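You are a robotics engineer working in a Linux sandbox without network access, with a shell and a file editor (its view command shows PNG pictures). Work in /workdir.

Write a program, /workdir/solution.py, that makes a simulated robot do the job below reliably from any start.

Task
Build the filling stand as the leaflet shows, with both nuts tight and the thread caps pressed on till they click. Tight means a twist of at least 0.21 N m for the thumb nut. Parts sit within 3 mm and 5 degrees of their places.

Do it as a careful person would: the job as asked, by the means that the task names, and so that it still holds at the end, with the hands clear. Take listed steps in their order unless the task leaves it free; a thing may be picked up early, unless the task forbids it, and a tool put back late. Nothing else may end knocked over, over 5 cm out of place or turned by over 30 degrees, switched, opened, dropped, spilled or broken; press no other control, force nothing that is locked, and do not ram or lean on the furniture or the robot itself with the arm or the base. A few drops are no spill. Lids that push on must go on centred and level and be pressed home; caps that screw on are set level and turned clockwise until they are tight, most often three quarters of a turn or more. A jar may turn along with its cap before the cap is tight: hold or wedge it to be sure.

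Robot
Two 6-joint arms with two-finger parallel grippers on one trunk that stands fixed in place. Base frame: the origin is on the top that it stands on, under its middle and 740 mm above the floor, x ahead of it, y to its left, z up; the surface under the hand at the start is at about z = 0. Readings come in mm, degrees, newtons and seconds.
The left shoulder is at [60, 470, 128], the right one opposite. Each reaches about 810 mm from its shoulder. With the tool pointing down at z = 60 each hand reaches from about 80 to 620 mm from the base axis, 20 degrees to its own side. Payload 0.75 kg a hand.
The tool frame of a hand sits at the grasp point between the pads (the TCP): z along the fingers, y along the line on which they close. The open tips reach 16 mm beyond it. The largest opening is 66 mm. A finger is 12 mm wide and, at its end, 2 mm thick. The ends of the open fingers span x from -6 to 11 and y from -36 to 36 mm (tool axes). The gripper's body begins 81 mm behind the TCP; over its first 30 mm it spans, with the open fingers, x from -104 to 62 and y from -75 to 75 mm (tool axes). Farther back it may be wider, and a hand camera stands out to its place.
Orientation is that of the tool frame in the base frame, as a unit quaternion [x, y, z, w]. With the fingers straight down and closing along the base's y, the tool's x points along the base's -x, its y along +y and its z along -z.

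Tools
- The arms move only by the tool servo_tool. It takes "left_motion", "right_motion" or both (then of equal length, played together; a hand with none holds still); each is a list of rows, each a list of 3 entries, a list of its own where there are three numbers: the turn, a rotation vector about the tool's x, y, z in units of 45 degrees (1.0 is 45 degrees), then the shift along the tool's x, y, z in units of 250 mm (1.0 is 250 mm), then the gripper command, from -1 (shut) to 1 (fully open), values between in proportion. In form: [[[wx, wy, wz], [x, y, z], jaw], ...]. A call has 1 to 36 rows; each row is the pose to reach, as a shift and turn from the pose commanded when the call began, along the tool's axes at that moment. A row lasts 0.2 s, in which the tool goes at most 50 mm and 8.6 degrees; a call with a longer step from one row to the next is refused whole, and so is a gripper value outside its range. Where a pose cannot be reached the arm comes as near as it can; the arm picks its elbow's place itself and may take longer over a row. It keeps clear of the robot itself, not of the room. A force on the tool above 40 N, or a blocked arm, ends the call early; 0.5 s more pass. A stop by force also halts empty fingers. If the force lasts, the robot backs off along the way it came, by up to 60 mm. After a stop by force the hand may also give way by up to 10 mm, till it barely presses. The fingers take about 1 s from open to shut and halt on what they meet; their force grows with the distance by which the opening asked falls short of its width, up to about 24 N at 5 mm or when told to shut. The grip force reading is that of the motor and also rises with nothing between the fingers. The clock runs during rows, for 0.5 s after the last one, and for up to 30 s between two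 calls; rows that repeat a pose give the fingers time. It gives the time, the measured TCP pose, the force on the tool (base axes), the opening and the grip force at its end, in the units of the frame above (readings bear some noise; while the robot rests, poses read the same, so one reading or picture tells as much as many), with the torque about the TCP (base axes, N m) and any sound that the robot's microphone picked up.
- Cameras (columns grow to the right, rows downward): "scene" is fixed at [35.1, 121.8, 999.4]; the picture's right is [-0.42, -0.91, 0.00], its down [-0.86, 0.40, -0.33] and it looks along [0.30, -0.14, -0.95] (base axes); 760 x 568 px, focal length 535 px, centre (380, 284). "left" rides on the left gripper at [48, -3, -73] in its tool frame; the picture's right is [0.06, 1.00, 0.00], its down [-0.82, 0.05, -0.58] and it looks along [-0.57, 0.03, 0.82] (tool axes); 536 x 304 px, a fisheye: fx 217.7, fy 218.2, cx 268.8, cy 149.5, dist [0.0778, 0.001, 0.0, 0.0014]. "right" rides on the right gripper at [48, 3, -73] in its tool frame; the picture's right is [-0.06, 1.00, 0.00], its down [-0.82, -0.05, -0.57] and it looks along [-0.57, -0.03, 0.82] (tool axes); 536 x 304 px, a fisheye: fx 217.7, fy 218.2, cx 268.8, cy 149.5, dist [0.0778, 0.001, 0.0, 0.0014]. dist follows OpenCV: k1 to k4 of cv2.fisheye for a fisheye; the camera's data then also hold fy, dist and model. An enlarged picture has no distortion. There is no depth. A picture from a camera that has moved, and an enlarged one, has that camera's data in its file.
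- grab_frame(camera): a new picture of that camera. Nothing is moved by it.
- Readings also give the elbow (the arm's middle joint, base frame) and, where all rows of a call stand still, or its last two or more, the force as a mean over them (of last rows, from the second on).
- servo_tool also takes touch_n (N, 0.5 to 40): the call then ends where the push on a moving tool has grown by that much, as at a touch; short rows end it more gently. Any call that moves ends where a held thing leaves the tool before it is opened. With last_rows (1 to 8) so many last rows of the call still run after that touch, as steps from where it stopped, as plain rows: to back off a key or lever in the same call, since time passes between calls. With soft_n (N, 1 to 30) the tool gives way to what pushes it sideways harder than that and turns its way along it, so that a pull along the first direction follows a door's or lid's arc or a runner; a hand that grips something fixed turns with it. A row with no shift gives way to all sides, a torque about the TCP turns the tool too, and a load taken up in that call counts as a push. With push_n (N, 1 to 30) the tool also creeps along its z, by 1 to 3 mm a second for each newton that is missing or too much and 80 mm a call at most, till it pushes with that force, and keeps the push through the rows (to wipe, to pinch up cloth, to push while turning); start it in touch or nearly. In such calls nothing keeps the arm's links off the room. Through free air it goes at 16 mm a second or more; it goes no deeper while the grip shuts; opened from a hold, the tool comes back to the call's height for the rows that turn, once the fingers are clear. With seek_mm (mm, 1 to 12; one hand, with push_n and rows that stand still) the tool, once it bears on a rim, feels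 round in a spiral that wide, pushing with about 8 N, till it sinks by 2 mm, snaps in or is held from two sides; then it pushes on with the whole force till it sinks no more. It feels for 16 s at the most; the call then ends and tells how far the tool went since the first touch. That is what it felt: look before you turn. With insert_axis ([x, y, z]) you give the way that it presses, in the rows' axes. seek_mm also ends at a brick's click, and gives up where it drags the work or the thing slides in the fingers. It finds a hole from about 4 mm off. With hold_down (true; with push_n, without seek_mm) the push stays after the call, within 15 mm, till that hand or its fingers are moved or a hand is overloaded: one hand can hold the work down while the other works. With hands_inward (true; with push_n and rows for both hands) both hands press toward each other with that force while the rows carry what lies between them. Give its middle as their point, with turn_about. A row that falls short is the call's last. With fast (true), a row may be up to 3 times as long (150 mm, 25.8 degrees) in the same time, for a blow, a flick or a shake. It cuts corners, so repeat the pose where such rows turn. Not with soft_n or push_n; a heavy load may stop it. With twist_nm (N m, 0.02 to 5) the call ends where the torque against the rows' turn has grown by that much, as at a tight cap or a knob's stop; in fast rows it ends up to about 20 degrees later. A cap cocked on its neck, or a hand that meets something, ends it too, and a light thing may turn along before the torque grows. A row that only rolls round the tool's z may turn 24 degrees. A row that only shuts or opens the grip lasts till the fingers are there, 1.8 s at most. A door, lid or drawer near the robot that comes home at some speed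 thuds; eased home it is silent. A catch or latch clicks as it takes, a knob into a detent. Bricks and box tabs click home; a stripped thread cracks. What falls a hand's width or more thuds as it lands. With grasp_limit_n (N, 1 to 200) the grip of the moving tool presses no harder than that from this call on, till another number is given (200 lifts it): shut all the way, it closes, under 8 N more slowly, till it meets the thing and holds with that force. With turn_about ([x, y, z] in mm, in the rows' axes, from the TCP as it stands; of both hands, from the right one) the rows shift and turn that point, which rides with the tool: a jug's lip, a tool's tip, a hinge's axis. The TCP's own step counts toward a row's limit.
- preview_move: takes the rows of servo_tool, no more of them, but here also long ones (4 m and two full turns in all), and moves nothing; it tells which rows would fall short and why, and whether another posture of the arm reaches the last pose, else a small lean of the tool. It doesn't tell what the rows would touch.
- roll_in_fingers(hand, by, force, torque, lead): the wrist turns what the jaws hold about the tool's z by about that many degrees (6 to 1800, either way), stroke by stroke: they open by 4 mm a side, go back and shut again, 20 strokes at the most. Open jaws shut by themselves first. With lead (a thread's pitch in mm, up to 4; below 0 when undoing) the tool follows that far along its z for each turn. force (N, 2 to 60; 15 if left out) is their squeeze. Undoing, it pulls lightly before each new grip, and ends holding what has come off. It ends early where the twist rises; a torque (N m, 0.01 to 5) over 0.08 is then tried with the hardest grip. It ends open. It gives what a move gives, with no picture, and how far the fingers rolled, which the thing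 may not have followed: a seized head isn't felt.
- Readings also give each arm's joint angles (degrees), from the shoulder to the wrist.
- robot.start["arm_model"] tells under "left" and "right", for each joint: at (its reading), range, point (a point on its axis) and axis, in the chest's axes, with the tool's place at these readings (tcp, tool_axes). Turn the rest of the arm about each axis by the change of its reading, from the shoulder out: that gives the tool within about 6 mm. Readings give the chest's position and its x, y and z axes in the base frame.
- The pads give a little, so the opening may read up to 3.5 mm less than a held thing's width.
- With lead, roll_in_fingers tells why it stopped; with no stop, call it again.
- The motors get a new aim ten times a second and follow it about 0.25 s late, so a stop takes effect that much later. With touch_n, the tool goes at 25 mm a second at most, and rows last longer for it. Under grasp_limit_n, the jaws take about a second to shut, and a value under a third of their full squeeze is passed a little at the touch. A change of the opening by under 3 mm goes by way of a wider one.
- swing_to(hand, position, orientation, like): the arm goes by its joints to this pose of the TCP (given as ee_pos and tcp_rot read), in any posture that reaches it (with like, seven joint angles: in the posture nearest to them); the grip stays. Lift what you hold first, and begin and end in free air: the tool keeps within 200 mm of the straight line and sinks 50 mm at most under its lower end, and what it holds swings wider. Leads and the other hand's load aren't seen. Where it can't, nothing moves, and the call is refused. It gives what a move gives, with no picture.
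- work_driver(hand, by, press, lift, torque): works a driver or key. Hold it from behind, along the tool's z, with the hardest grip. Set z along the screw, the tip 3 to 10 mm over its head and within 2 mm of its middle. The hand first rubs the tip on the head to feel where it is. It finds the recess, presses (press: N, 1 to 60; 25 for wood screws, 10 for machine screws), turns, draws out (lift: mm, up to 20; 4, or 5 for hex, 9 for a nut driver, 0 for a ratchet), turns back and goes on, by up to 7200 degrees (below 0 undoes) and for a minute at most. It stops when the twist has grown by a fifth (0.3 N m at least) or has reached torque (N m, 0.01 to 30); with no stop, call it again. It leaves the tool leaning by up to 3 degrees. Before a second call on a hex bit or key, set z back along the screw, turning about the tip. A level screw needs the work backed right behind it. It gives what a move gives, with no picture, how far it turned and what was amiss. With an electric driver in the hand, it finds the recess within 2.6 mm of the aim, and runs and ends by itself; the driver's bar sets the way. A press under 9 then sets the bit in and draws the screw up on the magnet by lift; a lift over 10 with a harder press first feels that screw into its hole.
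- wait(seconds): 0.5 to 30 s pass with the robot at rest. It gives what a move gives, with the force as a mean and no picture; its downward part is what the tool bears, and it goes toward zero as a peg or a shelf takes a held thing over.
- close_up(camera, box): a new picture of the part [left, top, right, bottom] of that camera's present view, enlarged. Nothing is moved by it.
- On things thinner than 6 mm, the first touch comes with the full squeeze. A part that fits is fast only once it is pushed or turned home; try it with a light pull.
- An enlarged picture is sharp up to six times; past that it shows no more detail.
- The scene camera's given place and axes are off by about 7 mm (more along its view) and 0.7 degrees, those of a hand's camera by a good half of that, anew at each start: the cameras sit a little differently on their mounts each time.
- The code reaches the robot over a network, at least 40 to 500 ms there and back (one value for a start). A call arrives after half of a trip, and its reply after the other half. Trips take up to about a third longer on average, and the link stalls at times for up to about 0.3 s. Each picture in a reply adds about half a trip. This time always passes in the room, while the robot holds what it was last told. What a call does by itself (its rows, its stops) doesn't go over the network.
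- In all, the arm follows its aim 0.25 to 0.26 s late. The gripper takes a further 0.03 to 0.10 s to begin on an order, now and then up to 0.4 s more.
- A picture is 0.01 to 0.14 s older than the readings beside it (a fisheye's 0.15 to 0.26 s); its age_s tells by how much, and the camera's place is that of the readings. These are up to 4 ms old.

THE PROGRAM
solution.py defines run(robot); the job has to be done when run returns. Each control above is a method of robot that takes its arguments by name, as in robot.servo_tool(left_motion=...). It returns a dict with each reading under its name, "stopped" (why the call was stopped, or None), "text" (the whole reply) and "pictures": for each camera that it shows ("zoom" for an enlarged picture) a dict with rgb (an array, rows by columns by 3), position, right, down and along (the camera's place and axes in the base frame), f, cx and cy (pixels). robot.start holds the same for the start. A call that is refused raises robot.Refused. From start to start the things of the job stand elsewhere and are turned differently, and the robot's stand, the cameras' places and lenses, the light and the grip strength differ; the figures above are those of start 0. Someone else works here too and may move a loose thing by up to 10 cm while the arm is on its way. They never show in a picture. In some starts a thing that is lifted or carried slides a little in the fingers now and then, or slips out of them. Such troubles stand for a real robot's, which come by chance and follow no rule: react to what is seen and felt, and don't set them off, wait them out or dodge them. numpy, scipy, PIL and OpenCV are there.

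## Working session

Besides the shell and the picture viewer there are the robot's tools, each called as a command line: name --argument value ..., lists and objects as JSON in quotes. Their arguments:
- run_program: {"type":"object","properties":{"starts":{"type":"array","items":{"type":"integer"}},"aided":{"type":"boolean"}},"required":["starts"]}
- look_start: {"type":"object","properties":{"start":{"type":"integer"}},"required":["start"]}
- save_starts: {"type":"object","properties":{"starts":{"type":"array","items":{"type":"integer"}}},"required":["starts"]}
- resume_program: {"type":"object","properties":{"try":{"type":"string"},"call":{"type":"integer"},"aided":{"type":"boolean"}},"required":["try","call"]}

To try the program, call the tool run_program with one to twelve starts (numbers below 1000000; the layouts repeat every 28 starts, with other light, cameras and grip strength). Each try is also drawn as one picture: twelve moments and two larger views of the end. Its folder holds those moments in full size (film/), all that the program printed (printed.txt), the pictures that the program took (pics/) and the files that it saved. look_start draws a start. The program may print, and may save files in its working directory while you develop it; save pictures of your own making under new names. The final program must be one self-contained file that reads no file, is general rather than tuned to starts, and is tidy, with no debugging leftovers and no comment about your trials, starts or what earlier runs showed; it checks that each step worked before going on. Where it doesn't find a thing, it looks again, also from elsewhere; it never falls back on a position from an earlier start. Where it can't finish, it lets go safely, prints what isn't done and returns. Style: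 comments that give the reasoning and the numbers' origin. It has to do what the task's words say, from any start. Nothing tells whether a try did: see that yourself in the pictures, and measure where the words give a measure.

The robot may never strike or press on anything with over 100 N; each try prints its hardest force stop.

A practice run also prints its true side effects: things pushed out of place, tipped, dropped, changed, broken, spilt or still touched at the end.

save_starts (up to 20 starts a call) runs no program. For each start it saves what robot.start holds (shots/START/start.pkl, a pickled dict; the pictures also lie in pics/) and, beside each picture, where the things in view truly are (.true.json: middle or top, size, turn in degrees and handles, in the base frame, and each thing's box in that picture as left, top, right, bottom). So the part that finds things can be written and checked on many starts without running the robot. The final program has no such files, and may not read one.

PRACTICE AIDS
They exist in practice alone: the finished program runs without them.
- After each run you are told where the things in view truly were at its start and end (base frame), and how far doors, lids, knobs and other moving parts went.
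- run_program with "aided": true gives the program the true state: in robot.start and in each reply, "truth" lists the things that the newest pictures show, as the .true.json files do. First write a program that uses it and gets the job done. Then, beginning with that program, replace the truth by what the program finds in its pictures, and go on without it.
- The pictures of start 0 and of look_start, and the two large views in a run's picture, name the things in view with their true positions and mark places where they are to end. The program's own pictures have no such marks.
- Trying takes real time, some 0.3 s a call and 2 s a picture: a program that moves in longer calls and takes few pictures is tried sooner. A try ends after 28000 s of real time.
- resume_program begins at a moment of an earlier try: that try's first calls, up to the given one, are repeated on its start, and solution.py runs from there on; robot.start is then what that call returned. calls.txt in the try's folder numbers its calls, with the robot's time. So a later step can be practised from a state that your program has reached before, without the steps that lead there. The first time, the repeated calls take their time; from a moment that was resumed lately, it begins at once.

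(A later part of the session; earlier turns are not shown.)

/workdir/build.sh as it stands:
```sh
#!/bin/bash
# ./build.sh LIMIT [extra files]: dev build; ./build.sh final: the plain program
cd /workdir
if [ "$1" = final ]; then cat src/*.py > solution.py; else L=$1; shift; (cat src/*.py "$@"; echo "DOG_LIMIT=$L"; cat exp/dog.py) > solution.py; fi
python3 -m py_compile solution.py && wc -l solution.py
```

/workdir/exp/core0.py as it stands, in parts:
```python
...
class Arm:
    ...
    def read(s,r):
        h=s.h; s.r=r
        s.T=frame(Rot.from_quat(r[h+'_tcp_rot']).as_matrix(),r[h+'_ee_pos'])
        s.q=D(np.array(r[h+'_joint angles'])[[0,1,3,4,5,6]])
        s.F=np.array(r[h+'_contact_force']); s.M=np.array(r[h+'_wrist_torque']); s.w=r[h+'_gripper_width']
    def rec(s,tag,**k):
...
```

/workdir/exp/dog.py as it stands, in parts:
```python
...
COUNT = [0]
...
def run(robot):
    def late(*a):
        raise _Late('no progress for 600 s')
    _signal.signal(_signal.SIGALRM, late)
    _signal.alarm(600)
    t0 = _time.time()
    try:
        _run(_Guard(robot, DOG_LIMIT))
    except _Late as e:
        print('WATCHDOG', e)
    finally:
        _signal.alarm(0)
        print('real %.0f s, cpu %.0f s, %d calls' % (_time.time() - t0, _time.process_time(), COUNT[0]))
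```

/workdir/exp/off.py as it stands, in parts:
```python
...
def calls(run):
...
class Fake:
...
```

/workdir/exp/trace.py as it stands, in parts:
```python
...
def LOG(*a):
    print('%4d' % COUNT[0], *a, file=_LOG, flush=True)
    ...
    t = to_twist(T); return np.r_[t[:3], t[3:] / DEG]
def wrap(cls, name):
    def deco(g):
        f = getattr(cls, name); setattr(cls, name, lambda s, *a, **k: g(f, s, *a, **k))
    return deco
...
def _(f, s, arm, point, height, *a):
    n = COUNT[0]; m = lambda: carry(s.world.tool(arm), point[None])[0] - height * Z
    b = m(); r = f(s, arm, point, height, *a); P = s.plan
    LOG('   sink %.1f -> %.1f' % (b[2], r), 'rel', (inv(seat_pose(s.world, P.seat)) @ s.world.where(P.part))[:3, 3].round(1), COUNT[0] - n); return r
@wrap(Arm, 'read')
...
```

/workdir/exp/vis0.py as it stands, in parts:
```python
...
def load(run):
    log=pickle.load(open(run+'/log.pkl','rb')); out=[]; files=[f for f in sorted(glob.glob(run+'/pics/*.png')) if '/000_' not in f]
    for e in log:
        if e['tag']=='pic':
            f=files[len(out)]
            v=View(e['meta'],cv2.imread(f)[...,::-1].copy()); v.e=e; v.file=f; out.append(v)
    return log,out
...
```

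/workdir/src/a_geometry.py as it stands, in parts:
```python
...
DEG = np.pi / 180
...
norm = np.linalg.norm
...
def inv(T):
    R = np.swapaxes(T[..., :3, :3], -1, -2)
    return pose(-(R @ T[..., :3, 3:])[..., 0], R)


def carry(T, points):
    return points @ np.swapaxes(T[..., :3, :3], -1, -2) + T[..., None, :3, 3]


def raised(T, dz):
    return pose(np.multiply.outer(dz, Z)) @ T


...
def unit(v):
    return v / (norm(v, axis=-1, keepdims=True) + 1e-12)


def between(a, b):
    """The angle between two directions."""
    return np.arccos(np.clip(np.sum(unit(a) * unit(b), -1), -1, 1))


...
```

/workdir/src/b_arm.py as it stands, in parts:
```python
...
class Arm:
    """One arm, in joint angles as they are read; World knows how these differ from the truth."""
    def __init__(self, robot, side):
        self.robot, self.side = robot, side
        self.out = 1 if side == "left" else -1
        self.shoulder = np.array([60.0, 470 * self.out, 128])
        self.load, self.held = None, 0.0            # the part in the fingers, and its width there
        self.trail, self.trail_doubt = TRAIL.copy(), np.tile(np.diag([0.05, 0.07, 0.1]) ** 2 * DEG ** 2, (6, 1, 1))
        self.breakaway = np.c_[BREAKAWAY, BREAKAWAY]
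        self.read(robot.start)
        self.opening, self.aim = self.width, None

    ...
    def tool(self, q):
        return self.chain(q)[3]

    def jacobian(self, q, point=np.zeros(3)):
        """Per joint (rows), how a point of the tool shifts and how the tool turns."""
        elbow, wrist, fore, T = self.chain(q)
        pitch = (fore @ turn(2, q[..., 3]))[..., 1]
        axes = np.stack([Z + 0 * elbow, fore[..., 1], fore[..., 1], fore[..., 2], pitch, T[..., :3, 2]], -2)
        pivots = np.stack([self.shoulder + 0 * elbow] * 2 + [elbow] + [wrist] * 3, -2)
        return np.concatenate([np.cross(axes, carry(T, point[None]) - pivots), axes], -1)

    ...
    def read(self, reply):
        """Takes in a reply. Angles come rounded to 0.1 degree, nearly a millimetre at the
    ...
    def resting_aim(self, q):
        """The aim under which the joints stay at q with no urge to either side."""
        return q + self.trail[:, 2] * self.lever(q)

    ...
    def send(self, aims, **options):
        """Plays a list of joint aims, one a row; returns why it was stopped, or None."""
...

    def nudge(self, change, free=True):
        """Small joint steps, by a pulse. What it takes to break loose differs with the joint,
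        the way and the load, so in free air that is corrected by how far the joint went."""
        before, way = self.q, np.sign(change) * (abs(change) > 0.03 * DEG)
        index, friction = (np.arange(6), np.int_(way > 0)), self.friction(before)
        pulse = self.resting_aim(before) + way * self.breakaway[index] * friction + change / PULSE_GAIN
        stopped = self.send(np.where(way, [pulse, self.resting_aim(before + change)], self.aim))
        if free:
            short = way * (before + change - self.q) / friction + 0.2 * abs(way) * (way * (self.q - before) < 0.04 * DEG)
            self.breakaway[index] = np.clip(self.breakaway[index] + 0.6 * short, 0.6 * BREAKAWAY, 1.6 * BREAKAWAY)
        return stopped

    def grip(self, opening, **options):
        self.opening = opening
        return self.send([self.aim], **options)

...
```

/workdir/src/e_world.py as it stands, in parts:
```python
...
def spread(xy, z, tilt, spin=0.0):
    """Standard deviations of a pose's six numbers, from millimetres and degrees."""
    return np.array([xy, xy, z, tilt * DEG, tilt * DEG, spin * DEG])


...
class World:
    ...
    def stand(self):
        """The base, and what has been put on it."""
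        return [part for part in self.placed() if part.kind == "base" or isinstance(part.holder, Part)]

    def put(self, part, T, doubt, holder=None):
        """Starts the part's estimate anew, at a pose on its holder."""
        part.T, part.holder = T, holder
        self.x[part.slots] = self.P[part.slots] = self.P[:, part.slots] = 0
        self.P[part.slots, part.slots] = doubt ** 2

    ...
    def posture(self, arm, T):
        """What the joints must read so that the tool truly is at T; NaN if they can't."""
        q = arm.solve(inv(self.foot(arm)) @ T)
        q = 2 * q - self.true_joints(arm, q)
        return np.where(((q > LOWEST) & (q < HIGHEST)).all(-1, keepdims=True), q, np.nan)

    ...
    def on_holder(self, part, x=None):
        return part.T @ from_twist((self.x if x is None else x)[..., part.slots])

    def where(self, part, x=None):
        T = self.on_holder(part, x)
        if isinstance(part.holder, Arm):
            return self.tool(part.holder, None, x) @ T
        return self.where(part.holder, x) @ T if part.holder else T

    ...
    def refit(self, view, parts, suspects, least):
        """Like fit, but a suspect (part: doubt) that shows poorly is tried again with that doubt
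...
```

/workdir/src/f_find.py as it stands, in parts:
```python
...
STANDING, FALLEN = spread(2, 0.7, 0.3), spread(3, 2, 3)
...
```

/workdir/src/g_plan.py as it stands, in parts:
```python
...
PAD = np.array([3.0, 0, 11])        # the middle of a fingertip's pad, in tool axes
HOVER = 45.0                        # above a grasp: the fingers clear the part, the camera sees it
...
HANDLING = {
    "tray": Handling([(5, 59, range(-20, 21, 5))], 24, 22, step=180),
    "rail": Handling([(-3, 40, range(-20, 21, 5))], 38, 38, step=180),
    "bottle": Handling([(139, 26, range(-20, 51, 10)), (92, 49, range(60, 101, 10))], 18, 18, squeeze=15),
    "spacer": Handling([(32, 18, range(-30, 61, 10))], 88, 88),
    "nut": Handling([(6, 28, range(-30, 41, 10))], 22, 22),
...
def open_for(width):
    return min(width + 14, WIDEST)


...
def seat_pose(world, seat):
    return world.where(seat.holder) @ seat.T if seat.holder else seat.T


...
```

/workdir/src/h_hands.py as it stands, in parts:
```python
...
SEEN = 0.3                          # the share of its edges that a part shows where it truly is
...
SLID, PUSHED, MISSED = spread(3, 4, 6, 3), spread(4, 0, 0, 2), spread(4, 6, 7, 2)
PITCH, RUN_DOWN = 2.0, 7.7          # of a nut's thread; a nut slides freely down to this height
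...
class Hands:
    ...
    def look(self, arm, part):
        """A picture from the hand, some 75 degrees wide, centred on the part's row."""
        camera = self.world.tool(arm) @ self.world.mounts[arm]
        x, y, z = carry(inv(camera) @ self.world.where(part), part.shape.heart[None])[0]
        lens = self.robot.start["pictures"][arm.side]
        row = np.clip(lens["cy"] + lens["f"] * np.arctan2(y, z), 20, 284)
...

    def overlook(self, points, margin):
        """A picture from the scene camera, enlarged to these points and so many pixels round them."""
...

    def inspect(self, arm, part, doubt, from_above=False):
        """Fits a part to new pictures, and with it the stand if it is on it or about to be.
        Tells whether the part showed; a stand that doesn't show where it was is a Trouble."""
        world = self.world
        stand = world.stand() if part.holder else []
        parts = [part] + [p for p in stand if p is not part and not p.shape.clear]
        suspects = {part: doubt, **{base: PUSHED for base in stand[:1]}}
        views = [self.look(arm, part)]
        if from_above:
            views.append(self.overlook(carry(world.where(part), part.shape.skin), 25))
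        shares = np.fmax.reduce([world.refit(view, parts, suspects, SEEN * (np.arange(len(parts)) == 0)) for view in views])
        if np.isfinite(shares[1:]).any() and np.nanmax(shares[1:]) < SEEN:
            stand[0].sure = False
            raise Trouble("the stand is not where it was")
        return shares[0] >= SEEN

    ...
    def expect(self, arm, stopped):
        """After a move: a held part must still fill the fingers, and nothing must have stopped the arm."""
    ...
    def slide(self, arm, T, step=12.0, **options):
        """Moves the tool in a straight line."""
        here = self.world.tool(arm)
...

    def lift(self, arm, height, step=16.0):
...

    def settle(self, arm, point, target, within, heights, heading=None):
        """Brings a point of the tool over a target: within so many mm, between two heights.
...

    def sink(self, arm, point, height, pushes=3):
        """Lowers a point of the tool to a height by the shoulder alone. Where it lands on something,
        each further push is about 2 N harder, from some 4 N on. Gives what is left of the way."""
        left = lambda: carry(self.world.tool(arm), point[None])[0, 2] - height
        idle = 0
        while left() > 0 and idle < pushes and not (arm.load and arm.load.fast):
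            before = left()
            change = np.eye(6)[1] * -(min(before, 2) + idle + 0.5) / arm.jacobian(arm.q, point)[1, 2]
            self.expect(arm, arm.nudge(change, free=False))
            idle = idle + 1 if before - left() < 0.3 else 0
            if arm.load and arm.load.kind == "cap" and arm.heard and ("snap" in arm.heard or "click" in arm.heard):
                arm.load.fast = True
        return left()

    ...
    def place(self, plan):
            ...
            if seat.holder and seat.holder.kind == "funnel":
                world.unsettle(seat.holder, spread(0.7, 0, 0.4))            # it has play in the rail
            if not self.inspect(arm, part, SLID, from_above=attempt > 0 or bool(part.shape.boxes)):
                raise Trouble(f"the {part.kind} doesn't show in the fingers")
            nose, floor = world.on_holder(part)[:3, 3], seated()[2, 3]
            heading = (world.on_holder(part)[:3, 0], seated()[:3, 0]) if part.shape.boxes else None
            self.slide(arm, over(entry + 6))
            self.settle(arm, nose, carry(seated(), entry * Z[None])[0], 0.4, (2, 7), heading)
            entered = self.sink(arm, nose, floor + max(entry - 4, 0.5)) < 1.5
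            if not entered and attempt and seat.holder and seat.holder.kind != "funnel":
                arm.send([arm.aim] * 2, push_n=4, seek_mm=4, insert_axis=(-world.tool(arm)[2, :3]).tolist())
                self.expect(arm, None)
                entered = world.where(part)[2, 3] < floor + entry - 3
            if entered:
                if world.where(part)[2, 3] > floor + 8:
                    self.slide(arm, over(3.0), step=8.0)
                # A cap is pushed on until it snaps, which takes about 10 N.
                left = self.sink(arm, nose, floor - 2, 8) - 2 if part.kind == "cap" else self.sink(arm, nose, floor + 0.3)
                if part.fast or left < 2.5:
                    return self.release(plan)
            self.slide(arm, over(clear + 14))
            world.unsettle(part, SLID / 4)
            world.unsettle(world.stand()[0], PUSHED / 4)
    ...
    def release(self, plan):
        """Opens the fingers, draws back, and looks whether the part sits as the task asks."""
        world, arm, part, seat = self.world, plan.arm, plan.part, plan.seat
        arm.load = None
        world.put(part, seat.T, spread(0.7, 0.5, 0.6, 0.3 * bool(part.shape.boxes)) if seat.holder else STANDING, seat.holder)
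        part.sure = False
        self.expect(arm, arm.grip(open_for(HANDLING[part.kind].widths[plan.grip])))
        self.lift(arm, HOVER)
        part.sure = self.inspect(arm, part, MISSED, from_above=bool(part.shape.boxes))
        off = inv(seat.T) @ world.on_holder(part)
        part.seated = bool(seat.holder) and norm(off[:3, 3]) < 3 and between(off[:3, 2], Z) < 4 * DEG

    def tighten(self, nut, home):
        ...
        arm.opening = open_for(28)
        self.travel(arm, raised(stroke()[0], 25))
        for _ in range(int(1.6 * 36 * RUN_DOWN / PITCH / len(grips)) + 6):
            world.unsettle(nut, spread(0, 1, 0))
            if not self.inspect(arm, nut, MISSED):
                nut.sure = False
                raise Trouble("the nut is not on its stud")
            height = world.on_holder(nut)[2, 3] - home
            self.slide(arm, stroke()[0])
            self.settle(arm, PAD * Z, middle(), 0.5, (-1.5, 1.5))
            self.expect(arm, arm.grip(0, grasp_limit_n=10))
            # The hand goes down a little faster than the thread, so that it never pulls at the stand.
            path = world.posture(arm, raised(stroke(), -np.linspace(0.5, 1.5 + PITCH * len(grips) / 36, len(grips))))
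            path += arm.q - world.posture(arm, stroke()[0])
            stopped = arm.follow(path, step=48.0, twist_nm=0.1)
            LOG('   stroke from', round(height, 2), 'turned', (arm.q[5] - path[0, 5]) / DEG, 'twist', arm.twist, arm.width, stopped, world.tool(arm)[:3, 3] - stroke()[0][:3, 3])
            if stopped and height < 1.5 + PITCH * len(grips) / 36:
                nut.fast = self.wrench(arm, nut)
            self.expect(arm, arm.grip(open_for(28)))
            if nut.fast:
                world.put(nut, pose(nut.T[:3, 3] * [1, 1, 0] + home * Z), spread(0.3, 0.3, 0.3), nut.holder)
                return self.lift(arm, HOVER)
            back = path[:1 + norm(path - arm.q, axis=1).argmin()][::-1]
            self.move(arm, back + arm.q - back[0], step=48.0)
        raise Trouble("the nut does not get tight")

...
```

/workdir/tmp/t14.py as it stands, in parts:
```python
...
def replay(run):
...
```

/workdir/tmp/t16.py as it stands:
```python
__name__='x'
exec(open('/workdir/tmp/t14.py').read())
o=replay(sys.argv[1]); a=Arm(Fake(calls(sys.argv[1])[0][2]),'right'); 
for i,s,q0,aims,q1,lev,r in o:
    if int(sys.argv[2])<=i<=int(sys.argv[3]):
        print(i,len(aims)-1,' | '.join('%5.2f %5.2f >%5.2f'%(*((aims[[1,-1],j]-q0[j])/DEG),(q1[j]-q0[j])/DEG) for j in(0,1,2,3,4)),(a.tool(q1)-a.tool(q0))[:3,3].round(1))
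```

```bash
cd /workdir; export OMP_NUM_THREADS=1 OPENBLAS_NUM_THREADS=1; python3 tmp/t16.py runs/011_start0 205 230; echo;  python3 tmp/t16.py runs/011_start1 205 240; echo; python3 tmp/t16.py runs/011_start0 86 104
```

```text
205 6  0.04  0.07 > 0.08 | -2.34 -1.53 >-0.08 |  0.30  1.64 > 2.54 | -0.22 -0.33 >-0.37 | -0.59 -2.03 >-2.17 [  1.1   1.1 -12.7]
206 2 -0.01 -0.01 > 0.01 | -1.45 -1.45 > 0.00 | -0.91 -0.91 >-0.06 |  0.27  0.04 >-0.01 |  0.54 -0.01 > 0.24 [-0.3 -0.5  0.1]
207 2 -0.02 -0.02 >-0.01 |  0.72 -1.06 > 0.31 | -0.84 -0.84 >-0.24 |  0.05  0.05 > 0.01 | -0.24 -0.24 > 0.05 [ 0.5  0.9 -1.5]
208 2 -0.00 -0.00 > 0.03 |  0.72 -1.07 > 0.10 | -0.60 -0.60 >-0.42 |  0.04  0.04 >-0.01 | -0.29 -0.29 > 0.19 [0.  0.6 1.5]
209 2 -0.03 -0.03 >-0.02 |  0.87 -0.96 > 0.33 | -0.18 -0.18 >-0.25 |  0.05  0.05 >-0.01 | -0.48 -0.48 > 0.09 [ 0.6  0.8 -1.6]
210 2 -0.02 -0.02 >-0.00 |  0.71 -1.07 > 0.02 |  0.07  0.07 >-0.01 |  0.06  0.06 > 0.01 | -0.57 -0.57 >-0.21 [0.3 0.7 0.1]
211 2 -0.01 -0.01 > 0.02 |  0.87 -0.97 > 0.01 |  0.07  0.07 > 0.09 |  0.05  0.05 >-0.08 | -0.35 -0.35 >-0.21 [ 0.3  0.4 -0.4]
212 2 -0.03 -0.03 >-0.02 |  0.71 -1.07 > 0.02 | -0.02 -0.02 > 0.02 |  0.13  0.13 >-0.01 | -0.15 -0.15 >-0.00 [ 0.2 -0.1 -0.3]
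213 2 -0.01 -0.01 >-0.00 |  0.87 -0.97 >-0.03 | -0.04 -0.04 > 0.21 |  0.14  0.14 >-0.01 | -0.15 -0.15 >-0.38 [ 0.3  0.6 -0.6]
214 2 -0.01 -0.01 >-0.00 |  0.71 -1.07 >-0.06 | -0.25 -0.25 > 0.12 |  0.14  0.14 >-0.00 |  0.24  0.24 >-0.09 [-0.  -0.1 -0.1]
215 2 -0.01 -0.01 > 0.04 |  0.87 -0.97 >-0.00 | -0.37 -0.37 >-0.00 |  0.14  0.14 >-0.10 |  0.33  0.33 > 0.11 [-0.2 -0.3 -0.1]
216 2 -0.05 -0.05 > 0.03 |  1.03 -0.87 >-0.02 | -0.37 -0.37 > 0.09 |  0.24  0.24 >-0.02 |  0.22  0.22 >-0.00 [-0.3 -0.1 -0.4]
217 2 -0.08 -0.08 > 0.00 |  0.71 -1.07 >-0.03 | -0.46 -0.46 > 0.09 |  0.26  0.26 > 0.02 |  0.22  0.22 > 0.09 [-0.3 -0.5 -0.4]
218 2 -0.08 -0.08 >-0.00 |  0.71 -1.07 >-0.01 | -0.55 -0.55 > 0.10 |  0.24  0.24 >-0.02 |  0.13  0.13 > 0.01 [-0.  -0.3 -0.6]
219 2 -0.07 -0.07 > 0.05 |  0.71 -1.07 > 0.05 | -0.65 -0.65 > 0.06 |  0.26  0.26 >-0.01 |  0.12  0.12 > 0.14 [-0.6 -0.2 -1. ]
220 2 -0.13 -0.13 >-0.00 |  0.56 -1.17 > 0.02 | -0.71 -0.71 > 0.03 |  0.27  0.27 >-0.01 | -0.02 -0.02 > 0.11 [-0.1 -0.4 -0.5]
221 2 -0.12 -0.12 >-0.02 |  0.49 -1.22 > 0.04 | -0.73 -0.73 >-0.06 |  0.28  0.28 > 0.02 | -0.14 -0.14 > 0.01 [0.2 0.1 0. ]
222 2 -0.10 -0.10 >-0.07 |  0.65 -1.12 > 0.01 | -0.67 -0.67 >-0.12 |  0.26  0.26 > 0.18 | -0.15 -0.15 > 0.14 [ 0.  -0.2  0.5]
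223 2 -0.03 -0.03 > 0.00 |  0.88 -0.96 > 0.07 | -0.55 -0.55 > 0.02 |  0.09  0.09 > 0.03 | -0.29 -0.29 >-0.12 [ 0.1  0.5 -0.7]
224 2 -0.03 -0.03 > 0.01 |  0.46 -1.24 > 0.13 | -0.58 -0.58 >-0.07 |  0.06  0.06 >-0.01 | -0.17 -0.17 > 0.15 [-0.1 -0.  -1. ]
225 9 -0.02 -0.04 > 0.01 | -2.65 -3.43 >-3.00 |  0.42  5.92 > 6.33 |  0.03  0.06 >-0.09 | -0.64 -5.59 >-5.86 [-0.8 -2.3 -4.9]
226 2 -0.04 -0.04 >-0.01 |  0.71 -1.01 > 0.00 | -0.41 -0.41 > 0.14 |  0.15  0.15 > 0.01 |  0.27  0.27 >-0.06 [ 0.  -0.2 -0.9]
227 2 -0.03 -0.03 > 0.00 |  0.71 -1.01 > 0.01 | -0.55 -0.55 >-0.02 |  0.14  0.14 > 0.00 |  0.33  0.33 > 0.07 [-0.1 -0.1 -0.1]
228 2 -0.04 -0.04 >-0.00 |  0.87 -0.90 >-0.00 | -0.54 -0.54 > 0.02 |  0.14  0.14 >-0.00 |  0.27  0.27 > 0.01 [ 0.  -0.1 -0.1]
229 2 -0.03 -0.03 > 0.00 |  1.02 -0.80 > 0.07 | -0.55 -0.55 >-0.11 |  0.14  0.14 > 0.00 |  0.26  0.26 > 0.09 [ 0.   0.1 -0.1]
230 9 -0.03 -0.05 >-0.01 |  0.00  1.04 > 2.52 | -1.49 -9.22 >-8.91 |  0.10  0.16 >-0.01 |  0.54  7.44 > 7.62 [ 0.6  1.1 23.7]

206 6 -0.09 -0.11 >-0.08 | -3.00 -2.45 >-1.04 |  0.59  2.79 > 3.26 |  0.12  0.15 > 0.23 | -0.78 -2.77 >-2.73 [-0.2  0.7 -7.2]
207 2 -0.03 -0.03 >-0.01 | -1.40 -1.40 > 0.03 | -0.47 -0.47 >-0.01 | -0.56 -0.16 >-0.12 |  0.85  0.25 > 0.38 [-1.   0.6 -0.9]
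208 2 -0.02 -0.02 >-0.02 |  0.88 -1.24 > 0.12 | -0.45 -0.45 > 0.02 | -0.04 -0.04 > 0.12 | -0.13 -0.13 > 0.12 [ 0.1  0.2 -1.6]
209 2  0.00  0.00 >-0.01 |  0.88 -1.24 > 0.32 | -0.47 -0.47 >-0.10 | -0.16 -0.16 > 0.03 | -0.25 -0.25 > 0.10 [ 0.3 -0.5 -2.7]
210 2  0.01  0.01 >-0.00 |  0.88 -1.24 > 0.16 | -0.38 -0.38 >-0.07 | -0.18 -0.18 >-0.01 | -0.35 -0.35 > 0.04 [ 0.1 -0.3 -1.2]
211 2  0.01  0.01 >-0.00 |  0.88 -1.24 > 0.04 | -0.31 -0.31 >-0.22 | -0.17 -0.17 >-0.08 | -0.39 -0.39 >-0.24 [ 0.4 -1.3  1.5]
212 2  0.01  0.01 >-0.05 |  1.02 -1.15 > 0.18 | -0.09 -0.09 >-0.12 | -0.09 -0.09 > 0.07 | -0.15 -0.15 >-0.12 [ 0.2 -1.  -0.8]
213 2  0.07  0.07 > 0.00 |  0.87 -1.25 >-0.00 |  0.03  0.03 > 0.02 | -0.16 -0.16 > 0.00 | -0.03 -0.03 >-0.07 [ 0.1 -0.1 -0. ]
214 2  0.06  0.06 > 0.02 |  1.02 -1.15 > 0.05 |  0.01  0.01 >-0.00 | -0.16 -0.16 >-0.01 |  0.04  0.04 >-0.14 [ 0.4 -0.4 -0.3]
215 2  0.05  0.05 >-0.03 |  1.17 -1.06 > 0.01 |  0.01  0.01 >-0.03 | -0.15 -0.15 > 0.08 |  0.18  0.18 > 0.08 [-0.1  0.1 -0.1]
216 6  0.05  0.08 >-0.00 | -2.89 -1.91 >-0.40 | -1.19 -2.18 >-1.87 | -0.11 -0.13 >-0.09 |  0.30  1.62 > 1.68 [-1.4  1.6 14. ]
219 9 -0.12 -0.18 >-0.19 | -3.10 -5.35 >-3.75 |  0.64  8.73 > 9.17 |  0.34  0.66 > 0.90 | -0.90 -9.17 >-9.25 [ 1.   1.4 -9.6]
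220 2  0.01  0.01 > 0.00 | -1.61 -1.61 >-0.03 | -0.44 -0.44 > 0.01 | -0.63 -0.20 >-0.20 |  1.11  0.40 > 0.72 [-1.6  1.6 -1.2]
221 2  0.01  0.01 >-0.02 | -1.58 -1.58 > 0.02 | -0.45 -0.45 >-0.08 | -0.00 -0.00 > 0.18 | -0.75 -0.40 > 0.01 [0.4 0.  0.3]
222 2  0.03  0.03 >-0.01 | -1.60 -1.60 >-0.01 | -0.38 -0.38 >-0.01 | -0.53 -0.13 >-0.00 | -0.80 -0.32 >-0.30 [ 0.3 -0.8  0.8]
223 2  0.04  0.04 > 0.02 | -1.59 -1.59 > 0.02 | -0.37 -0.37 >-0.01 | -0.56 -0.09 >-0.09 |  0.45  0.02 > 0.48 [-0.7  1.1 -1. ]
224 2  0.02  0.02 > 0.00 | -1.60 -1.60 >-0.03 | -0.35 -0.35 >-0.01 | -0.51 -0.07 >-0.10 | -0.97 -0.49 >-0.21 [ 0.  -0.6  0.8]
225 2  0.01  0.01 >-0.01 |  0.87 -1.23 > 0.19 | -0.35 -0.35 > 0.02 |  0.04  0.04 > 0.10 | -0.29 -0.29 > 0.04 [ 0.3 -0.1 -2.1]
226 2  0.03  0.03 >-0.01 |  0.87 -1.23 > 0.25 | -0.37 -0.37 > 0.07 | -0.07 -0.07 > 0.11 | -0.32 -0.32 >-0.27 [ 0.8 -0.9 -2.6]
227 2  0.03  0.03 >-0.01 |  0.87 -1.24 > 0.03 | -0.44 -0.44 >-0.08 | -0.18 -0.18 >-0.20 | -0.06 -0.06 > 0.32 [-1.   0.2 -0.3]
228 2  0.05  0.05 >-0.01 |  0.87 -1.24 > 0.23 | -0.36 -0.36 >-0.02 |  0.02  0.02 > 0.21 | -0.37 -0.37 > 0.02 [ 0.7 -0.1 -2.2]
229 2  0.06  0.06 >-0.04 |  0.80 -1.29 > 0.00 | -0.34 -0.34 > 0.09 | -0.19 -0.19 > 0.10 | -0.39 -0.39 >-0.10 [-0.  -0.1 -0.5]
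230 2  0.10  0.10 > 0.03 |  0.73 -1.34 > 0.01 | -0.43 -0.43 > 0.08 | -0.29 -0.29 > 0.01 | -0.28 -0.28 >-0.06 [ 0.3  0.2 -0.6]
231 2  0.06  0.06 > 0.04 |  0.64 -1.39 >-0.01 | -0.51 -0.51 > 0.05 | -0.30 -0.30 >-0.11 | -0.22 -0.22 >-0.03 [-0.   0.  -0.2]
232 2  0.03  0.03 > 0.00 |  0.76 -1.32 > 0.08 | -0.56 -0.56 >-0.05 | -0.19 -0.19 >-0.00 | -0.19 -0.19 >-0.01 [ 0.2 -0.3 -0.4]
233 9  0.01  0.01 > 0.06 | -2.90 -2.76 >-1.62 |  0.41  4.88 > 5.35 | -0.16 -0.25 >-0.27 | -0.73 -5.52 >-5.40 [ -0.4   1.2 -11.5]
234 2 -0.05 -0.05 >-0.03 |  0.87 -1.23 > 0.33 | -0.48 -0.48 >-0.16 |  0.02  0.02 > 0.07 | -0.12 -0.12 > 0.36 [-0.2 -0.  -2.9]
235 2 -0.01 -0.01 > 0.07 |  0.87 -1.23 > 0.21 | -0.32 -0.32 >-0.03 | -0.05 -0.05 >-0.06 | -0.48 -0.48 > 0.19 [ 0.4  0.3 -2.2]
236 2 -0.08 -0.08 > 0.00 |  0.72 -1.34 >-0.00 | -0.29 -0.29 > 0.01 |  0.00  0.00 >-0.00 | -0.67 -0.67 >-0.01 [ 0. -0.  0.]
237 2 -0.08 -0.08 > 0.06 |  0.87 -1.24 > 0.04 | -0.30 -0.30 >-0.02 |  0.01  0.01 >-0.22 | -0.66 -0.66 >-0.10 [ 0.2 -0.4 -0. ]
238 2 -0.14 -0.14 >-0.08 |  1.01 -1.14 >-0.00 | -0.28 -0.28 > 0.00 |  0.23  0.23 > 0.29 | -0.55 -0.55 >-0.01 [-0. -0.  0.]
239 1 -0.06 -0.06 >-0.01 | -1.14 -1.14 >-0.01 | -0.28 -0.28 >-0.00 | -0.06 -0.06 >-0.12 | -0.54 -0.54 >-0.28 [ 0.  -0.9  0.7]
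240 10 -0.00 -0.00 >-0.01 | -0.10  0.47 > 2.05 | -1.74 -15.08 >-14.79 |  0.20  0.28 > 0.42 |  0.77 12.50 >12.77 [ 0.4  0.  59.8]

86 1  0.01  0.01 > 0.01 | -1.52 -1.52 >-0.05 | -0.05 -0.05 > 0.09 | -0.16 -0.16 >-0.17 | -0.02 -0.02 >-0.09 [ 0.  -0.5 -0. ]
87 10 -0.00 -0.00 > 0.01 | -0.14  0.54 > 2.29 | -1.66 -15.15 >-15.24 |  0.00  0.01 > 0.01 |  0.93 12.87 >13.09 [ 0.8  0.2 58.9]
88 16  1.48 45.61 >45.37 | -3.42 -31.23 >-30.06 |  1.29 46.67 >47.26 |  0.01  0.03 > 0.08 | -0.49 -17.74 >-17.85 [-270.5  245.2  -12.1]
90 5  0.15  0.15 > 0.03 | -2.11 -1.74 >-0.65 |  0.51  1.38 > 1.70 | -0.07 -0.07 >-0.08 | -0.62 -1.95 >-1.94 [-0.4 -0.6 -4.5]
91 2  0.12  0.12 > 0.04 | -1.10 -1.10 >-0.03 | -0.32 -0.32 > 0.06 |  0.64  0.13 > 0.14 | -0.73 -0.23 >-0.33 [-0.   1.1 -0.1]
92 2  0.08  0.08 > 0.02 | -1.06 -1.06 > 0.02 | -0.39 -0.39 >-0.06 | -0.36 -0.04 >-0.15 |  0.38  0.05 > 0.21 [ 0.  -0.6  0.1]
93 2  0.06  0.06 > 0.02 | -1.09 -1.09 >-0.00 | -0.33 -0.33 > 0.01 |  0.56  0.08 > 0.22 | -0.48 -0.11 >-0.17 [-0.4  1.  -0. ]
94 2  0.04  0.04 > 0.00 | -1.09 -1.09 >-0.01 | -0.34 -0.34 >-0.03 | -0.47 -0.16 >-0.11 |  0.30  0.05 > 0.06 [ 0.2 -0.3  0.2]
95 2  0.04  0.04 > 0.01 |  0.86 -0.65 > 0.32 | -0.31 -0.31 >-0.02 | -0.05 -0.05 >-0.11 | -0.01 -0.01 >-0.05 [ 0.6  0.3 -2. ]
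96 2  0.02  0.02 >-0.01 |  0.86 -0.65 > 0.29 | -0.29 -0.29 >-0.01 |  0.05  0.05 > 0.11 |  0.04  0.04 > 0.00 [-0.   0.5 -1.9]
97 2  0.03  0.03 >-0.02 |  0.86 -0.66 > 0.34 | -0.28 -0.28 > 0.02 | -0.05 -0.05 >-0.10 |  0.04  0.04 > 0.08 [ 0.4 -0.3 -2.4]
98 2  0.05  0.05 >-0.00 |  0.86 -0.66 > 0.29 | -0.30 -0.30 >-0.03 |  0.04  0.04 > 0.10 | -0.04 -0.04 >-0.03 [ 0.1  0.6 -1.8]
99 2  0.06  0.06 > 0.01 |  0.83 -0.68 > 0.34 | -0.28 -0.28 > 0.04 | -0.05 -0.05 >-0.08 | -0.02 -0.02 > 0.01 [ 0.3 -0.  -2.5]
100 7  0.01  0.02 >-0.02 | -2.09 -2.11 >-1.20 |  0.49  3.05 > 3.59 | -0.01 -0.01 >-0.02 | -0.55 -3.71 >-3.72 [ -1.9  -2.7 -10.6]
101 2  0.04  0.04 > 0.00 |  0.86 -0.65 > 0.30 | -0.54 -0.54 >-0.01 |  0.01  0.01 > 0.07 |  0.01  0.01 > 0.17 [-0.4 -0.1 -1.9]
102 2  0.03  0.03 > 0.02 |  0.52 -0.87 > 0.07 | -0.53 -0.53 >-0.01 | -0.06 -0.06 >-0.06 | -0.16 -0.16 >-0.05 [ 0.2  0.2 -0.4]
103 2  0.01  0.01 >-0.01 |  0.44 -0.93 > 0.12 | -0.52 -0.52 >-0.09 | -0.00 -0.00 > 0.07 | -0.11 -0.11 >-0.11 [ 0.4  0.8 -0.3]
104 1  0.02  0.02 > 0.01 | -1.05 -1.05 >-0.02 | -0.43 -0.43 > 0.03 | -0.07 -0.07 >-0.01 | -0.00 -0.00 >-0.03 [-0. -0. -0.]
```

```bash
cd /workdir; export OMP_NUM_THREADS=1 OPENBLAS_NUM_THREADS=1; cat > tmp/t17.py <<'E'
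__name__='x'
exec(open('/workdir/tmp/t14.py').read())
o=replay(sys.argv[1]); C=calls(sys.argv[1]); A={s:Arm(Fake(C[0][2]),s) for s in('right','left')}
for i,s,q0,aims,q1,lev,r in o:
    if int(sys.argv[2])<=i<=int(sys.argv[3]):
        a=A[s]
        print(i,len(aims)-1,'q',(q1/DEG).round(1),'dq',((q1-q0)/DEG).round(2),'aim-q',((aims[-1]-q1)/DEG).round(2),'d',(a.tool(q1)-a.tool(q0))[:3,3].round(1),'F',r[s+'_contact_force'],'t',r['time'], 'rng', (np.ptp(aims,axis=0)/DEG).round(1) if len(aims)>8 else '')
E
python3 tmp/t17.py runs/011_start1 242 274; sed -n 250,275p runs/011_start1/calls.txt | cut -c1-150
```

```text
242 23 q [ 18.3 -29.3  97.8  -2.1 111.2  10.1] dq [ 79.2  -52.9   45.35   0.22  41.43   5.9 ] aim-q [-0.08 -0.75  0.12 -0.04 -0.24 -0.25] d [-96.5 560.6  43.1] F [2.8, 0.5, 0.8] t 435.8 rng [79.3 52.7 46.2  0.4 41.7  5.9]
243 36 q [  49.3   31.7   28.7    2.9  117.4 -145.8] dq [  70.95   59.65  -67.25    0.68    6.39 -134.45] aim-q [ 0.2  -0.29 -0.79 -0.05 -0.07 -0.38] d [121.  432.2 -33.2] F [-13.9, -18.4, -14.3] t 443.6 rng [ 71.4  60.1  68.1   0.6   6.5 134.6]
244 8 q [  56.4   37.    29.8    2.5  112.2 -159.7] dq [  7.01   5.26   1.1   -0.44  -5.18 -13.88] aim-q [ 0.05 -1.4  -0.1   0.06 -0.19  0.02] d [-29.5  59.  -50. ] F [-6.3, -8.7, -6.6] t 445.8 rng [ 7.1  7.6  7.9  0.6  5.9 13.7]
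246 11 q [  56.5   32.6   42.9    2.1  103.2 -159.7] dq [ 0.1  -4.44 13.09 -0.35 -9.01  0.  ] aim-q [ 0.07 -1.16 -0.8   0.11  0.26  0.02] d [ -0.4  -0.4 -25.8] F [-8.7, -13.1, -10.1] t 449.0 rng [ 0.3  5.4 12.8  0.5  8.8  0.3]
247 2 q [  56.5   32.6   42.8    2.5  102.7 -159.7] dq [ 0.01 -0.   -0.09  0.38 -0.48 -0.01] aim-q [ 0.06 -1.16 -0.71 -0.1   0.36  0.03] d [-0.1  2.3  0.6] F [-4.9, -7.3, -6.3] t 450.0 rng 
248 2 q [  56.5   32.6   42.5    2.3  103.1 -159.7] dq [-0.    0.   -0.31 -0.27  0.4   0.02] aim-q [ 0.06 -1.16 -0.4   0.15  0.02  0.01] d [ 0.4 -1.1  1.5] F [4.9, 6.7, 4.4] t 451.0 rng 
249 2 q [  56.4   32.9   42.6    2.4  103.3 -159.7] dq [-0.01  0.34  0.1   0.16  0.19 -0.02] aim-q [ 0.08 -1.52 -0.5  -0.01  0.1   0.03] d [-0.5 -0.  -3.5] F [-2.2, -4.0, -4.8] t 452.0 rng 
250 2 q [  56.5   32.9   42.6    2.4  103.1 -159.7] dq [ 0.01  0.01  0.   -0.01 -0.23  0.  ] aim-q [ 0.06 -1.59 -0.5   0.01  0.33  0.03] d [ 0.4  0.7 -0.1] F [1.3, 2.5, -0.3] t 453.2 rng 
251 2 q [  56.5   32.8   42.3    2.4  103.2 -159.7] dq [ 0.02 -0.12 -0.32 -0.01  0.1   0.01] aim-q [ 0.05 -1.48 -0.18  0.02  0.14  0.03] d [-0.   0.2  2.7] F [-2.5, -4.3, -2.7] t 454.4 rng 
252 2 q [  56.5   32.8   42.3    2.4  103.8 -159.7] dq [ 0.   -0.   -0.01  0.    0.6   0.  ] aim-q [ 0.05 -1.47 -0.17 -0.02 -0.2   0.02] d [-1.2 -1.7  0. ] F [2.4, 2.1, 1.5] t 455.4 rng 
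253 1 q [  56.5   32.8   42.2    2.4  103.8 -159.7] dq [-0.   -0.02 -0.02  0.02 -0.02  0.  ] aim-q [ 0.05 -1.45 -0.15 -0.05 -0.19  0.02] d [-0.   0.1  0.3] F [-4.6, -7.2, -0.2] t 457.3 rng 
254 36 q [ 56.5  32.1  43.4   2.6 102.6 112. ] dq [  0.02  -0.66   1.15   0.17  -1.17 271.69] aim-q [-0.02 -1.86 -0.   -0.16  0.16  0.45] d [-0.4  0.8 -0. ] F [9.2, 16.6, 5.8] t 467.9 rng [  0.1   1.1   1.3   0.1   0.8 272.1]
255 5 q [ 56.5  32.   43.6   2.5 102.4 130.2] dq [ 0.01 -0.1   0.2  -0.09 -0.21 18.21] aim-q [-0.04 -0.87 -0.6  -0.07  0.55  0.09] d [ 0.2  0.  -0.1] F [14.3, 21.7, 16.2] t 469.5 rng 
256 1 q [ 56.5  32.   43.8   2.5 102.4 130.2] dq [-0.01 -0.02  0.19  0.    0.01 -0.  ] aim-q [-0.03 -0.85 -0.79 -0.07  0.54  0.1 ] d [-0.2 -0.4 -0.8] F [7.9, 12.6, 8.0] t 470.5 rng 
257 36 q [  56.5   32.7   42.4    2.6  103.2 -141.8] dq [  -0.03    0.66   -1.4     0.09    0.81 -272.01] aim-q [ 0.03 -0.85 -0.26 -0.08  0.05 -0.15] d [0.7 1.1 1.3] F [-0.8, -0.1, 1.0] t 478.4 rng [  0.    0.7   0.9   0.1   0.6 272.2]
258 5 q [  56.5   32.7   42.5    2.5  103.3 -160. ] dq [  0.     0.01   0.12  -0.09   0.11 -18.21] aim-q [ 0.03 -1.81  0.01  0.01 -0.24  0.22] d [-0.1 -0.7 -0.8] F [11.9, 18.8, 10.2] t 480.0 rng 
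260 5 q [  56.5   32.6   43.3    2.1  103.  -159.8] dq [ 0.01 -0.05  0.83 -0.4  -0.3   0.21] aim-q [ 0.03 -1.31 -0.83  0.09  0.18  0.14] d [ 0.6 -1.4 -3.9] F [-10.4, -14.2, -10.9] t 481.9 rng 
261 2 q [  56.5   31.8   43.3    2.3  102.4 -159.8] dq [-0.02 -0.84 -0.07  0.19 -0.63  0.01] aim-q [ 0.05 -0.75 -0.76 -0.03  0.39  0.13] d [0.1 1.1 7.9] F [-0.1, -0.3, 0.3] t 482.9 rng 
262 2 q [  56.5   32.7   43.2    2.3  102.8 -159.8] dq [ 0.03  0.89 -0.05  0.04  0.45  0.01] aim-q [ 0.02 -1.6  -0.71 -0.06  0.02  0.12] d [-0.3  0.2 -7.7] F [-3.1, -2.6, -3.7] t 483.9 rng 
263 2 q [  56.5   32.4   43.2    2.2  102.8 -159.8] dq [-0.01 -0.28 -0.03 -0.13 -0.03 -0.01] aim-q [ 0.03 -1.3  -0.68  0.04  0.08  0.13] d [ 0.3 -0.5  2.6] F [-6.3, -7.7, -5.9] t 484.9 rng 
264 1 q [  56.5   32.4   42.4    2.2  103.1 -159.8] dq [ 0.02 -0.01 -0.84  0.03  0.27  0.01] aim-q [ 0.01 -1.29  0.16  0.01 -0.19  0.12] d [0.2 0.8 4.4] F [-1.1, -1.0, -0.6] t 486.9 rng 
265 36 q [ 56.5  31.6  43.6   2.3 102.3 111.7] dq [  0.01  -0.8    1.27   0.07  -0.74 271.47] aim-q [-0.01 -1.69 -0.14 -0.06 -0.26  0.67] d [-1.1 -1.1  0.6] F [4.8, 8.3, 4.5] t 501.1 rng [  0.    1.3   1.    0.    0.8 272. ]
266 5 q [ 56.5  31.5  44.    2.4 102.  129.6] dq [-0.02 -0.1   0.39  0.09 -0.29 17.91] aim-q [ 0.01 -0.72 -0.93 -0.15  0.21  0.62] d [-0.1  0.1 -1.1] F [3.8, 6.0, 6.0] t 502.7 rng 
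267 1 q [ 56.5  31.5  44.    2.4 102.  129.9] dq [-0.01 -0.01 -0.01 -0.01 -0.02  0.28] aim-q [ 0.02 -0.72 -0.92 -0.14  0.22  0.34] d [0.1 0.  0.1] F [-7.7, -11.4, -6.8] t 503.9 rng 
268 36 q [  56.5   32.    42.6    2.3  103.  -142.1] dq [  -0.      0.54   -1.37   -0.07    1.02 -271.94] aim-q [ 0.   -0.75 -0.29  0.08 -0.17 -0.2 ] d [0.4 0.1 2.2] F [0.5, 0.2, 3.2] t 511.9 rng [  0.    0.6   0.8   0.2   0.6 272.5]
269 5 q [  56.5   32.1   42.7    2.3  102.7 -160.1] dq [  0.02   0.05   0.09   0.    -0.38 -18.02] aim-q [-0.02 -1.72  0.03  0.08  0.02 -0.03] d [ 0.5  1.1 -0.8] F [11.1, 16.1, 8.7] t 513.5 rng 
271 5 q [  56.5   32.8   43.6    2.1  102.7 -159.7] dq [-0.03  0.72  0.84 -0.19  0.04  0.39] aim-q [ 0.05 -1.69 -0.48  0.07 -0.02  0.06] d [  0.4  -1.2 -10.7] F [-2.5, -3.0, -2.2] t 515.5 rng 
272 2 q [  56.5   32.6   43.5    2.3  102.4 -159.7] dq [-0.   -0.13 -0.09  0.19 -0.28  0.01] aim-q [ 0.06 -1.63 -0.39  0.02  0.14  0.05] d [0.  1.1 1.7] F [-4.4, -6.7, -7.5] t 516.5 rng 
273 2 q [  56.4   32.3   43.6    2.5  102.6 -159.7] dq [-0.08 -0.35  0.12  0.2   0.17 -0.01] aim-q [ 0.13 -1.23 -0.51 -0.18  0.04  0.05] d [-0.8 -1.2  2.5] F [5.9, 9.4, 5.8] t 517.6 rng 
274 1 q [  56.5   32.3   43.7    2.5  102.6 -159.7] dq [ 0.08 -0.02  0.13  0.01  0.03 -0.01] aim-q [ 0.05 -1.21 -0.64 -0.19  0.01  0.06] d [-0.9  0.  -0.5] F [-0.9, -0.2, -0.5] t 519.6 rng 
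250 453.2 s servo_tool
251 454.4 s servo_tool
252 455.4 s servo_tool
253 457.3 s servo_tool
254 467.9 s servo_tool
255 469.5 s servo_tool
256 470.5 s servo_tool
257 478.4 s servo_tool
258 480.0 s servo_tool
259 480.1 s close_up
260 481.9 s servo_tool
261 482.9 s servo_tool
262 483.9 s servo_tool
263 484.9 s servo_tool
264 486.9 s servo_tool
265 501.1 s servo_tool
266 502.7 s servo_tool
267 503.9 s servo_tool
268 511.9 s servo_tool
269 513.5 s servo_tool
270 513.6 s close_up
271 515.5 s servo_tool
272 516.5 s servo_tool
273 517.6 s servo_tool
274 519.6 s servo_tool
```

```bash
cd /workdir; python3 - <<'E'
import re
def sub(f,a,b,n=1):
    s=open(f).read(); assert s.count(a)>=1,(f,a); open(f,'w').write(s.replace(a,b) if n==0 else s.replace(a,b,n))
B='src/b_arm.py'; H='src/h_hands.py'
sub(B,'''        stopped = self.send(np.where(way, [pulse, self.resting_aim(before + change)], self.aim))
''','''        others = self.aim.copy()
        if free:                                 # a big joint at the verge of slipping would be shaken loose
            others[:3] = self.resting_aim(before)[:3]
        stopped = self.send(np.where(way, [pulse, self.resting_aim(before + change)], others))
''')
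sub(H,'''        views = [self.look(arm, part)]
        if from_above:
            views.append(self.overlook(carry(world.where(part), part.shape.skin), 25))
        shares = np.fmax.reduce([world.refit(view, parts, suspects, SEEN * (np.arange(len(parts)) == 0)) for view in views])
''','''        refit = lambda view: world.refit(view, parts, suspects, SEEN * (np.arange(len(parts)) == 0))
        shares = refit(self.look(arm, part))
        if from_above or not shares[0] >= SEEN:
            shares = np.fmax(shares, refit(self.overlook(carry(world.where(part), part.shape.skin), 25)))
''')
sub(H,'''    def sink(self, arm, point, height, pushes=3):''','''    def sink(self, arm, point, height, pushes=4):''')
sub(H,'''        idle = 0
        while left() > 0 and idle < pushes and not (arm.load and arm.load.fast):
            before = left()
            change = np.eye(6)[1] * -(min(before, 2) + idle + 0.5) / arm.jacobian(arm.q, point)[1, 2]
            self.expect(arm, arm.nudge(change, free=False))
            idle = idle + 1 if before - left() < 0.3 else 0
''','''        idle, lever = 0, -arm.jacobian(arm.q, point)[1, 2]
        arm.aim_big_joints_at_rest()
        while left() > 0 and idle < pushes and not (arm.load and arm.load.fast):
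            before, shoulder = left(), arm.q[1]
            self.expect(arm, arm.nudge(np.eye(6)[1] * (min(before, 2) + idle + 0.5) / lever, free=False))
            idle = idle + 1 if min(before - left(), (arm.q[1] - shoulder) * lever) < 0.3 else 0
''')
sub(B,'''        others = self.aim.copy()
        if free:                                 # a big joint at the verge of slipping would be shaken loose
            others[:3] = self.resting_aim(before)[:3]
        stopped = self.send(np.where(way, [pulse, self.resting_aim(before + change)], others))
''','''        stopped = self.send(np.where(way, [pulse, self.resting_aim(before + change)], self.hold))
''')
sub(B,'''        before, way = self.q, np.sign(change) * (abs(change) > 0.03 * DEG)
''','''        if free:
            self.aim_big_joints_at_rest()
        before, way = self.q, np.sign(change) * (abs(change) > 0.03 * DEG)
''')
sub(B,'''    def nudge(self, change, free=True):''','''    def aim_big_joints_at_rest(self):
        """A big joint that a move has left at the verge of slipping would be shaken loose by the next pulse."""
        self.hold = np.r_[self.resting_aim(self.q)[:3], self.aim[3:]]

    def nudge(self, change, free=True):''')
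sub(B,'''        self.opening, self.aim = self.width, None''','''        self.opening, self.aim, self.hold = self.width, None, None''')
sub(H,'''            entered = self.sink(arm, nose, floor + max(entry - 4, 0.5)) < 1.5
            if not entered and attempt and seat.holder and seat.holder.kind != "funnel":
                arm.send([arm.aim] * 2, push_n=4, seek_mm=4, insert_axis=(-world.tool(arm)[2, :3]).tolist())
                self.expect(arm, None)
                entered = world.where(part)[2, 3] < floor + entry - 3
            if entered:
''','''            self.sink(arm, nose, floor + max(entry - (7 if part.kind == "nut" else 4), 0.5))
            entered = lambda: world.where(part)[2, 3] < floor + max(entry - 2.8, 2)
            if not entered() and attempt > 1 and seat.holder and seat.holder.kind != "funnel":
                arm.send([arm.aim] * 2, push_n=4, seek_mm=4, insert_axis=(-world.tool(arm)[2, :3]).tolist())
                self.expect(arm, None)
            if entered() and part.kind == "nut":
                # It slides down by its own weight; pushed on, it would tip in the fingertips and jam.
                return self.release(plan)
            if entered():
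''')
sub(H,'''        arm.load = None
        world.put(part, seat.T, spread(0.7, 0.5, 0.6, 0.3 * bool(part.shape.boxes)) if seat.holder else STANDING, seat.holder)
        part.sure = False
        self.expect(arm, arm.grip(open_for(HANDLING[part.kind].widths[plan.grip])))
        self.lift(arm, HOVER)
        part.sure = self.inspect(arm, part, MISSED, from_above=bool(part.shape.boxes))
        off = inv(seat.T) @ world.on_holder(part)
        part.seated = bool(seat.holder) and norm(off[:3, 3]) < 3 and between(off[:3, 2], Z) < 4 * DEG
''','''        arm.load, above = None, (inv(seat_pose(world, seat)) @ world.where(part))[2, 3]
        doubt = spread(0.7, 0.5, 0.6, 0.3 * bool(part.shape.boxes)) if seat.holder else STANDING
        world.put(part, seat.T, doubt, seat.holder)
        part.sure = False
        self.expect(arm, arm.grip(open_for(HANDLING[part.kind].widths[plan.grip])))
        self.lift(arm, HOVER)
        part.sure = self.inspect(arm, part, MISSED, from_above=bool(part.shape.boxes))
        if not part.sure and above > 5:
            world.put(part, raised(seat.T, above), doubt, seat.holder)
            part.sure = self.inspect(arm, part, MISSED)
        off = inv(seat.T) @ world.on_holder(part)
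        if part.kind == "nut":                   # anywhere on its stud will do, as turning takes it down
            part.seated = bool(seat.holder) and norm(off[:2, 3]) < 3
        else:
            part.seated = bool(seat.holder) and norm(off[:3, 3]) < 3 and between(off[:3, 2], Z) < 4 * DEG
''')
sub(H,'''            self.slide(arm, stroke()[0])
            self.settle(arm, PAD * Z, middle(), 0.5, (-1.5, 1.5))
            self.expect(arm, arm.grip(0, grasp_limit_n=10))
            # The hand goes down a little faster than the thread, so that it never pulls at the stand.
            path = world.posture(arm, raised(stroke(), -np.linspace(0.5, 1.5 + PITCH * len(grips) / 36, len(grips))))
            path += arm.q - world.posture(arm, stroke()[0])
''','''            if norm((world.tool(arm) - stroke()[0])[:3, 3]) > 9:
                self.slide(arm, stroke()[0])
            self.settle(arm, PAD * Z, middle(), 0.7, (-3, 3.5))
            self.expect(arm, arm.grip(0, grasp_limit_n=10))
            # The shoulder sinks a little faster than the thread, so that the hand never pulls at the stand.
            path = world.posture(arm, stroke())
            path += arm.q - path[0]
            path[:, 1] -= np.linspace(0, 1.5 + PITCH * len(grips) / 36, len(grips)) / arm.jacobian(arm.q)[1, 2]
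''')
sub(H,'''            back = path[:1 + norm(path - arm.q, axis=1).argmin()][::-1]
''','''            back = world.posture(arm, stroke()[:1 + norm(path - arm.q, axis=1).argmin()][::-1])
''')
sub(H,"LOG('   stroke from', round(height, 2), 'turned', (arm.q[5] - path[0, 5]) / DEG, 'twist', arm.twist, arm.width, stopped, world.tool(arm)[:3, 3] - stroke()[0][:3, 3])",
"LOG('   stroke from %.1f turned %.0f twist %.2f w %.1f lean %.0f' % (height, (arm.q[5] - path[0, 5]) / DEG, arm.twist, arm.width, between(-grips[0, :3, 2], Z) / DEG), carry(inv(world.where(nut)) @ world.tool(arm), PAD[None] * Z)[0].round(1))")
T='exp/trace.py'
sub(T,"(inv(seat_pose(s.world, P.seat)) @ s.world.where(P.part))[:3, 3].round(1), COUNT[0] - n); return r",
"rel(s, P), COUNT[0] - n); return r")
sub(T,"def wrap(cls, name):","""def rel(s, P):
    d = (s.world.where(P.part) - seat_pose(s.world, P.seat))[:3, 3]; y = unit(s.world.tool(P.arm)[:3, 1] * [1, 1, 0])
    return np.array([d @ np.cross(Z, y), d @ y, d[2]]).round(1)
def wrap(cls, name):""")
sub('exp/dog.py',"print('real %.0f s, cpu %.0f s, %d calls' % (_time.time() - t0, _time.process_time(), COUNT[0]))",
"import resource\n        print('real %.0f s, cpu %.0f s, %d calls, %d MB' % (_time.time() - t0, _time.process_time(), COUNT[0], resource.getrusage(0).ru_maxrss / 1000))")
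E
grep -n "hold" src/b_arm.py; free -m; ./build.sh 2600 exp/trace.py
```

```text
29:        self.opening, self.aim, self.hold = self.width, None, None
143:        self.hold = np.r_[self.resting_aim(self.q)[:3], self.aim[3:]]
153:        stopped = self.send(np.where(way, [pulse, self.resting_aim(before + change)], self.hold))
               total        used        free      shared  buff/cache   available
Mem:            3987         312        3721          13         155        3674
Swap:              0           0           0
1824 solution.py
```

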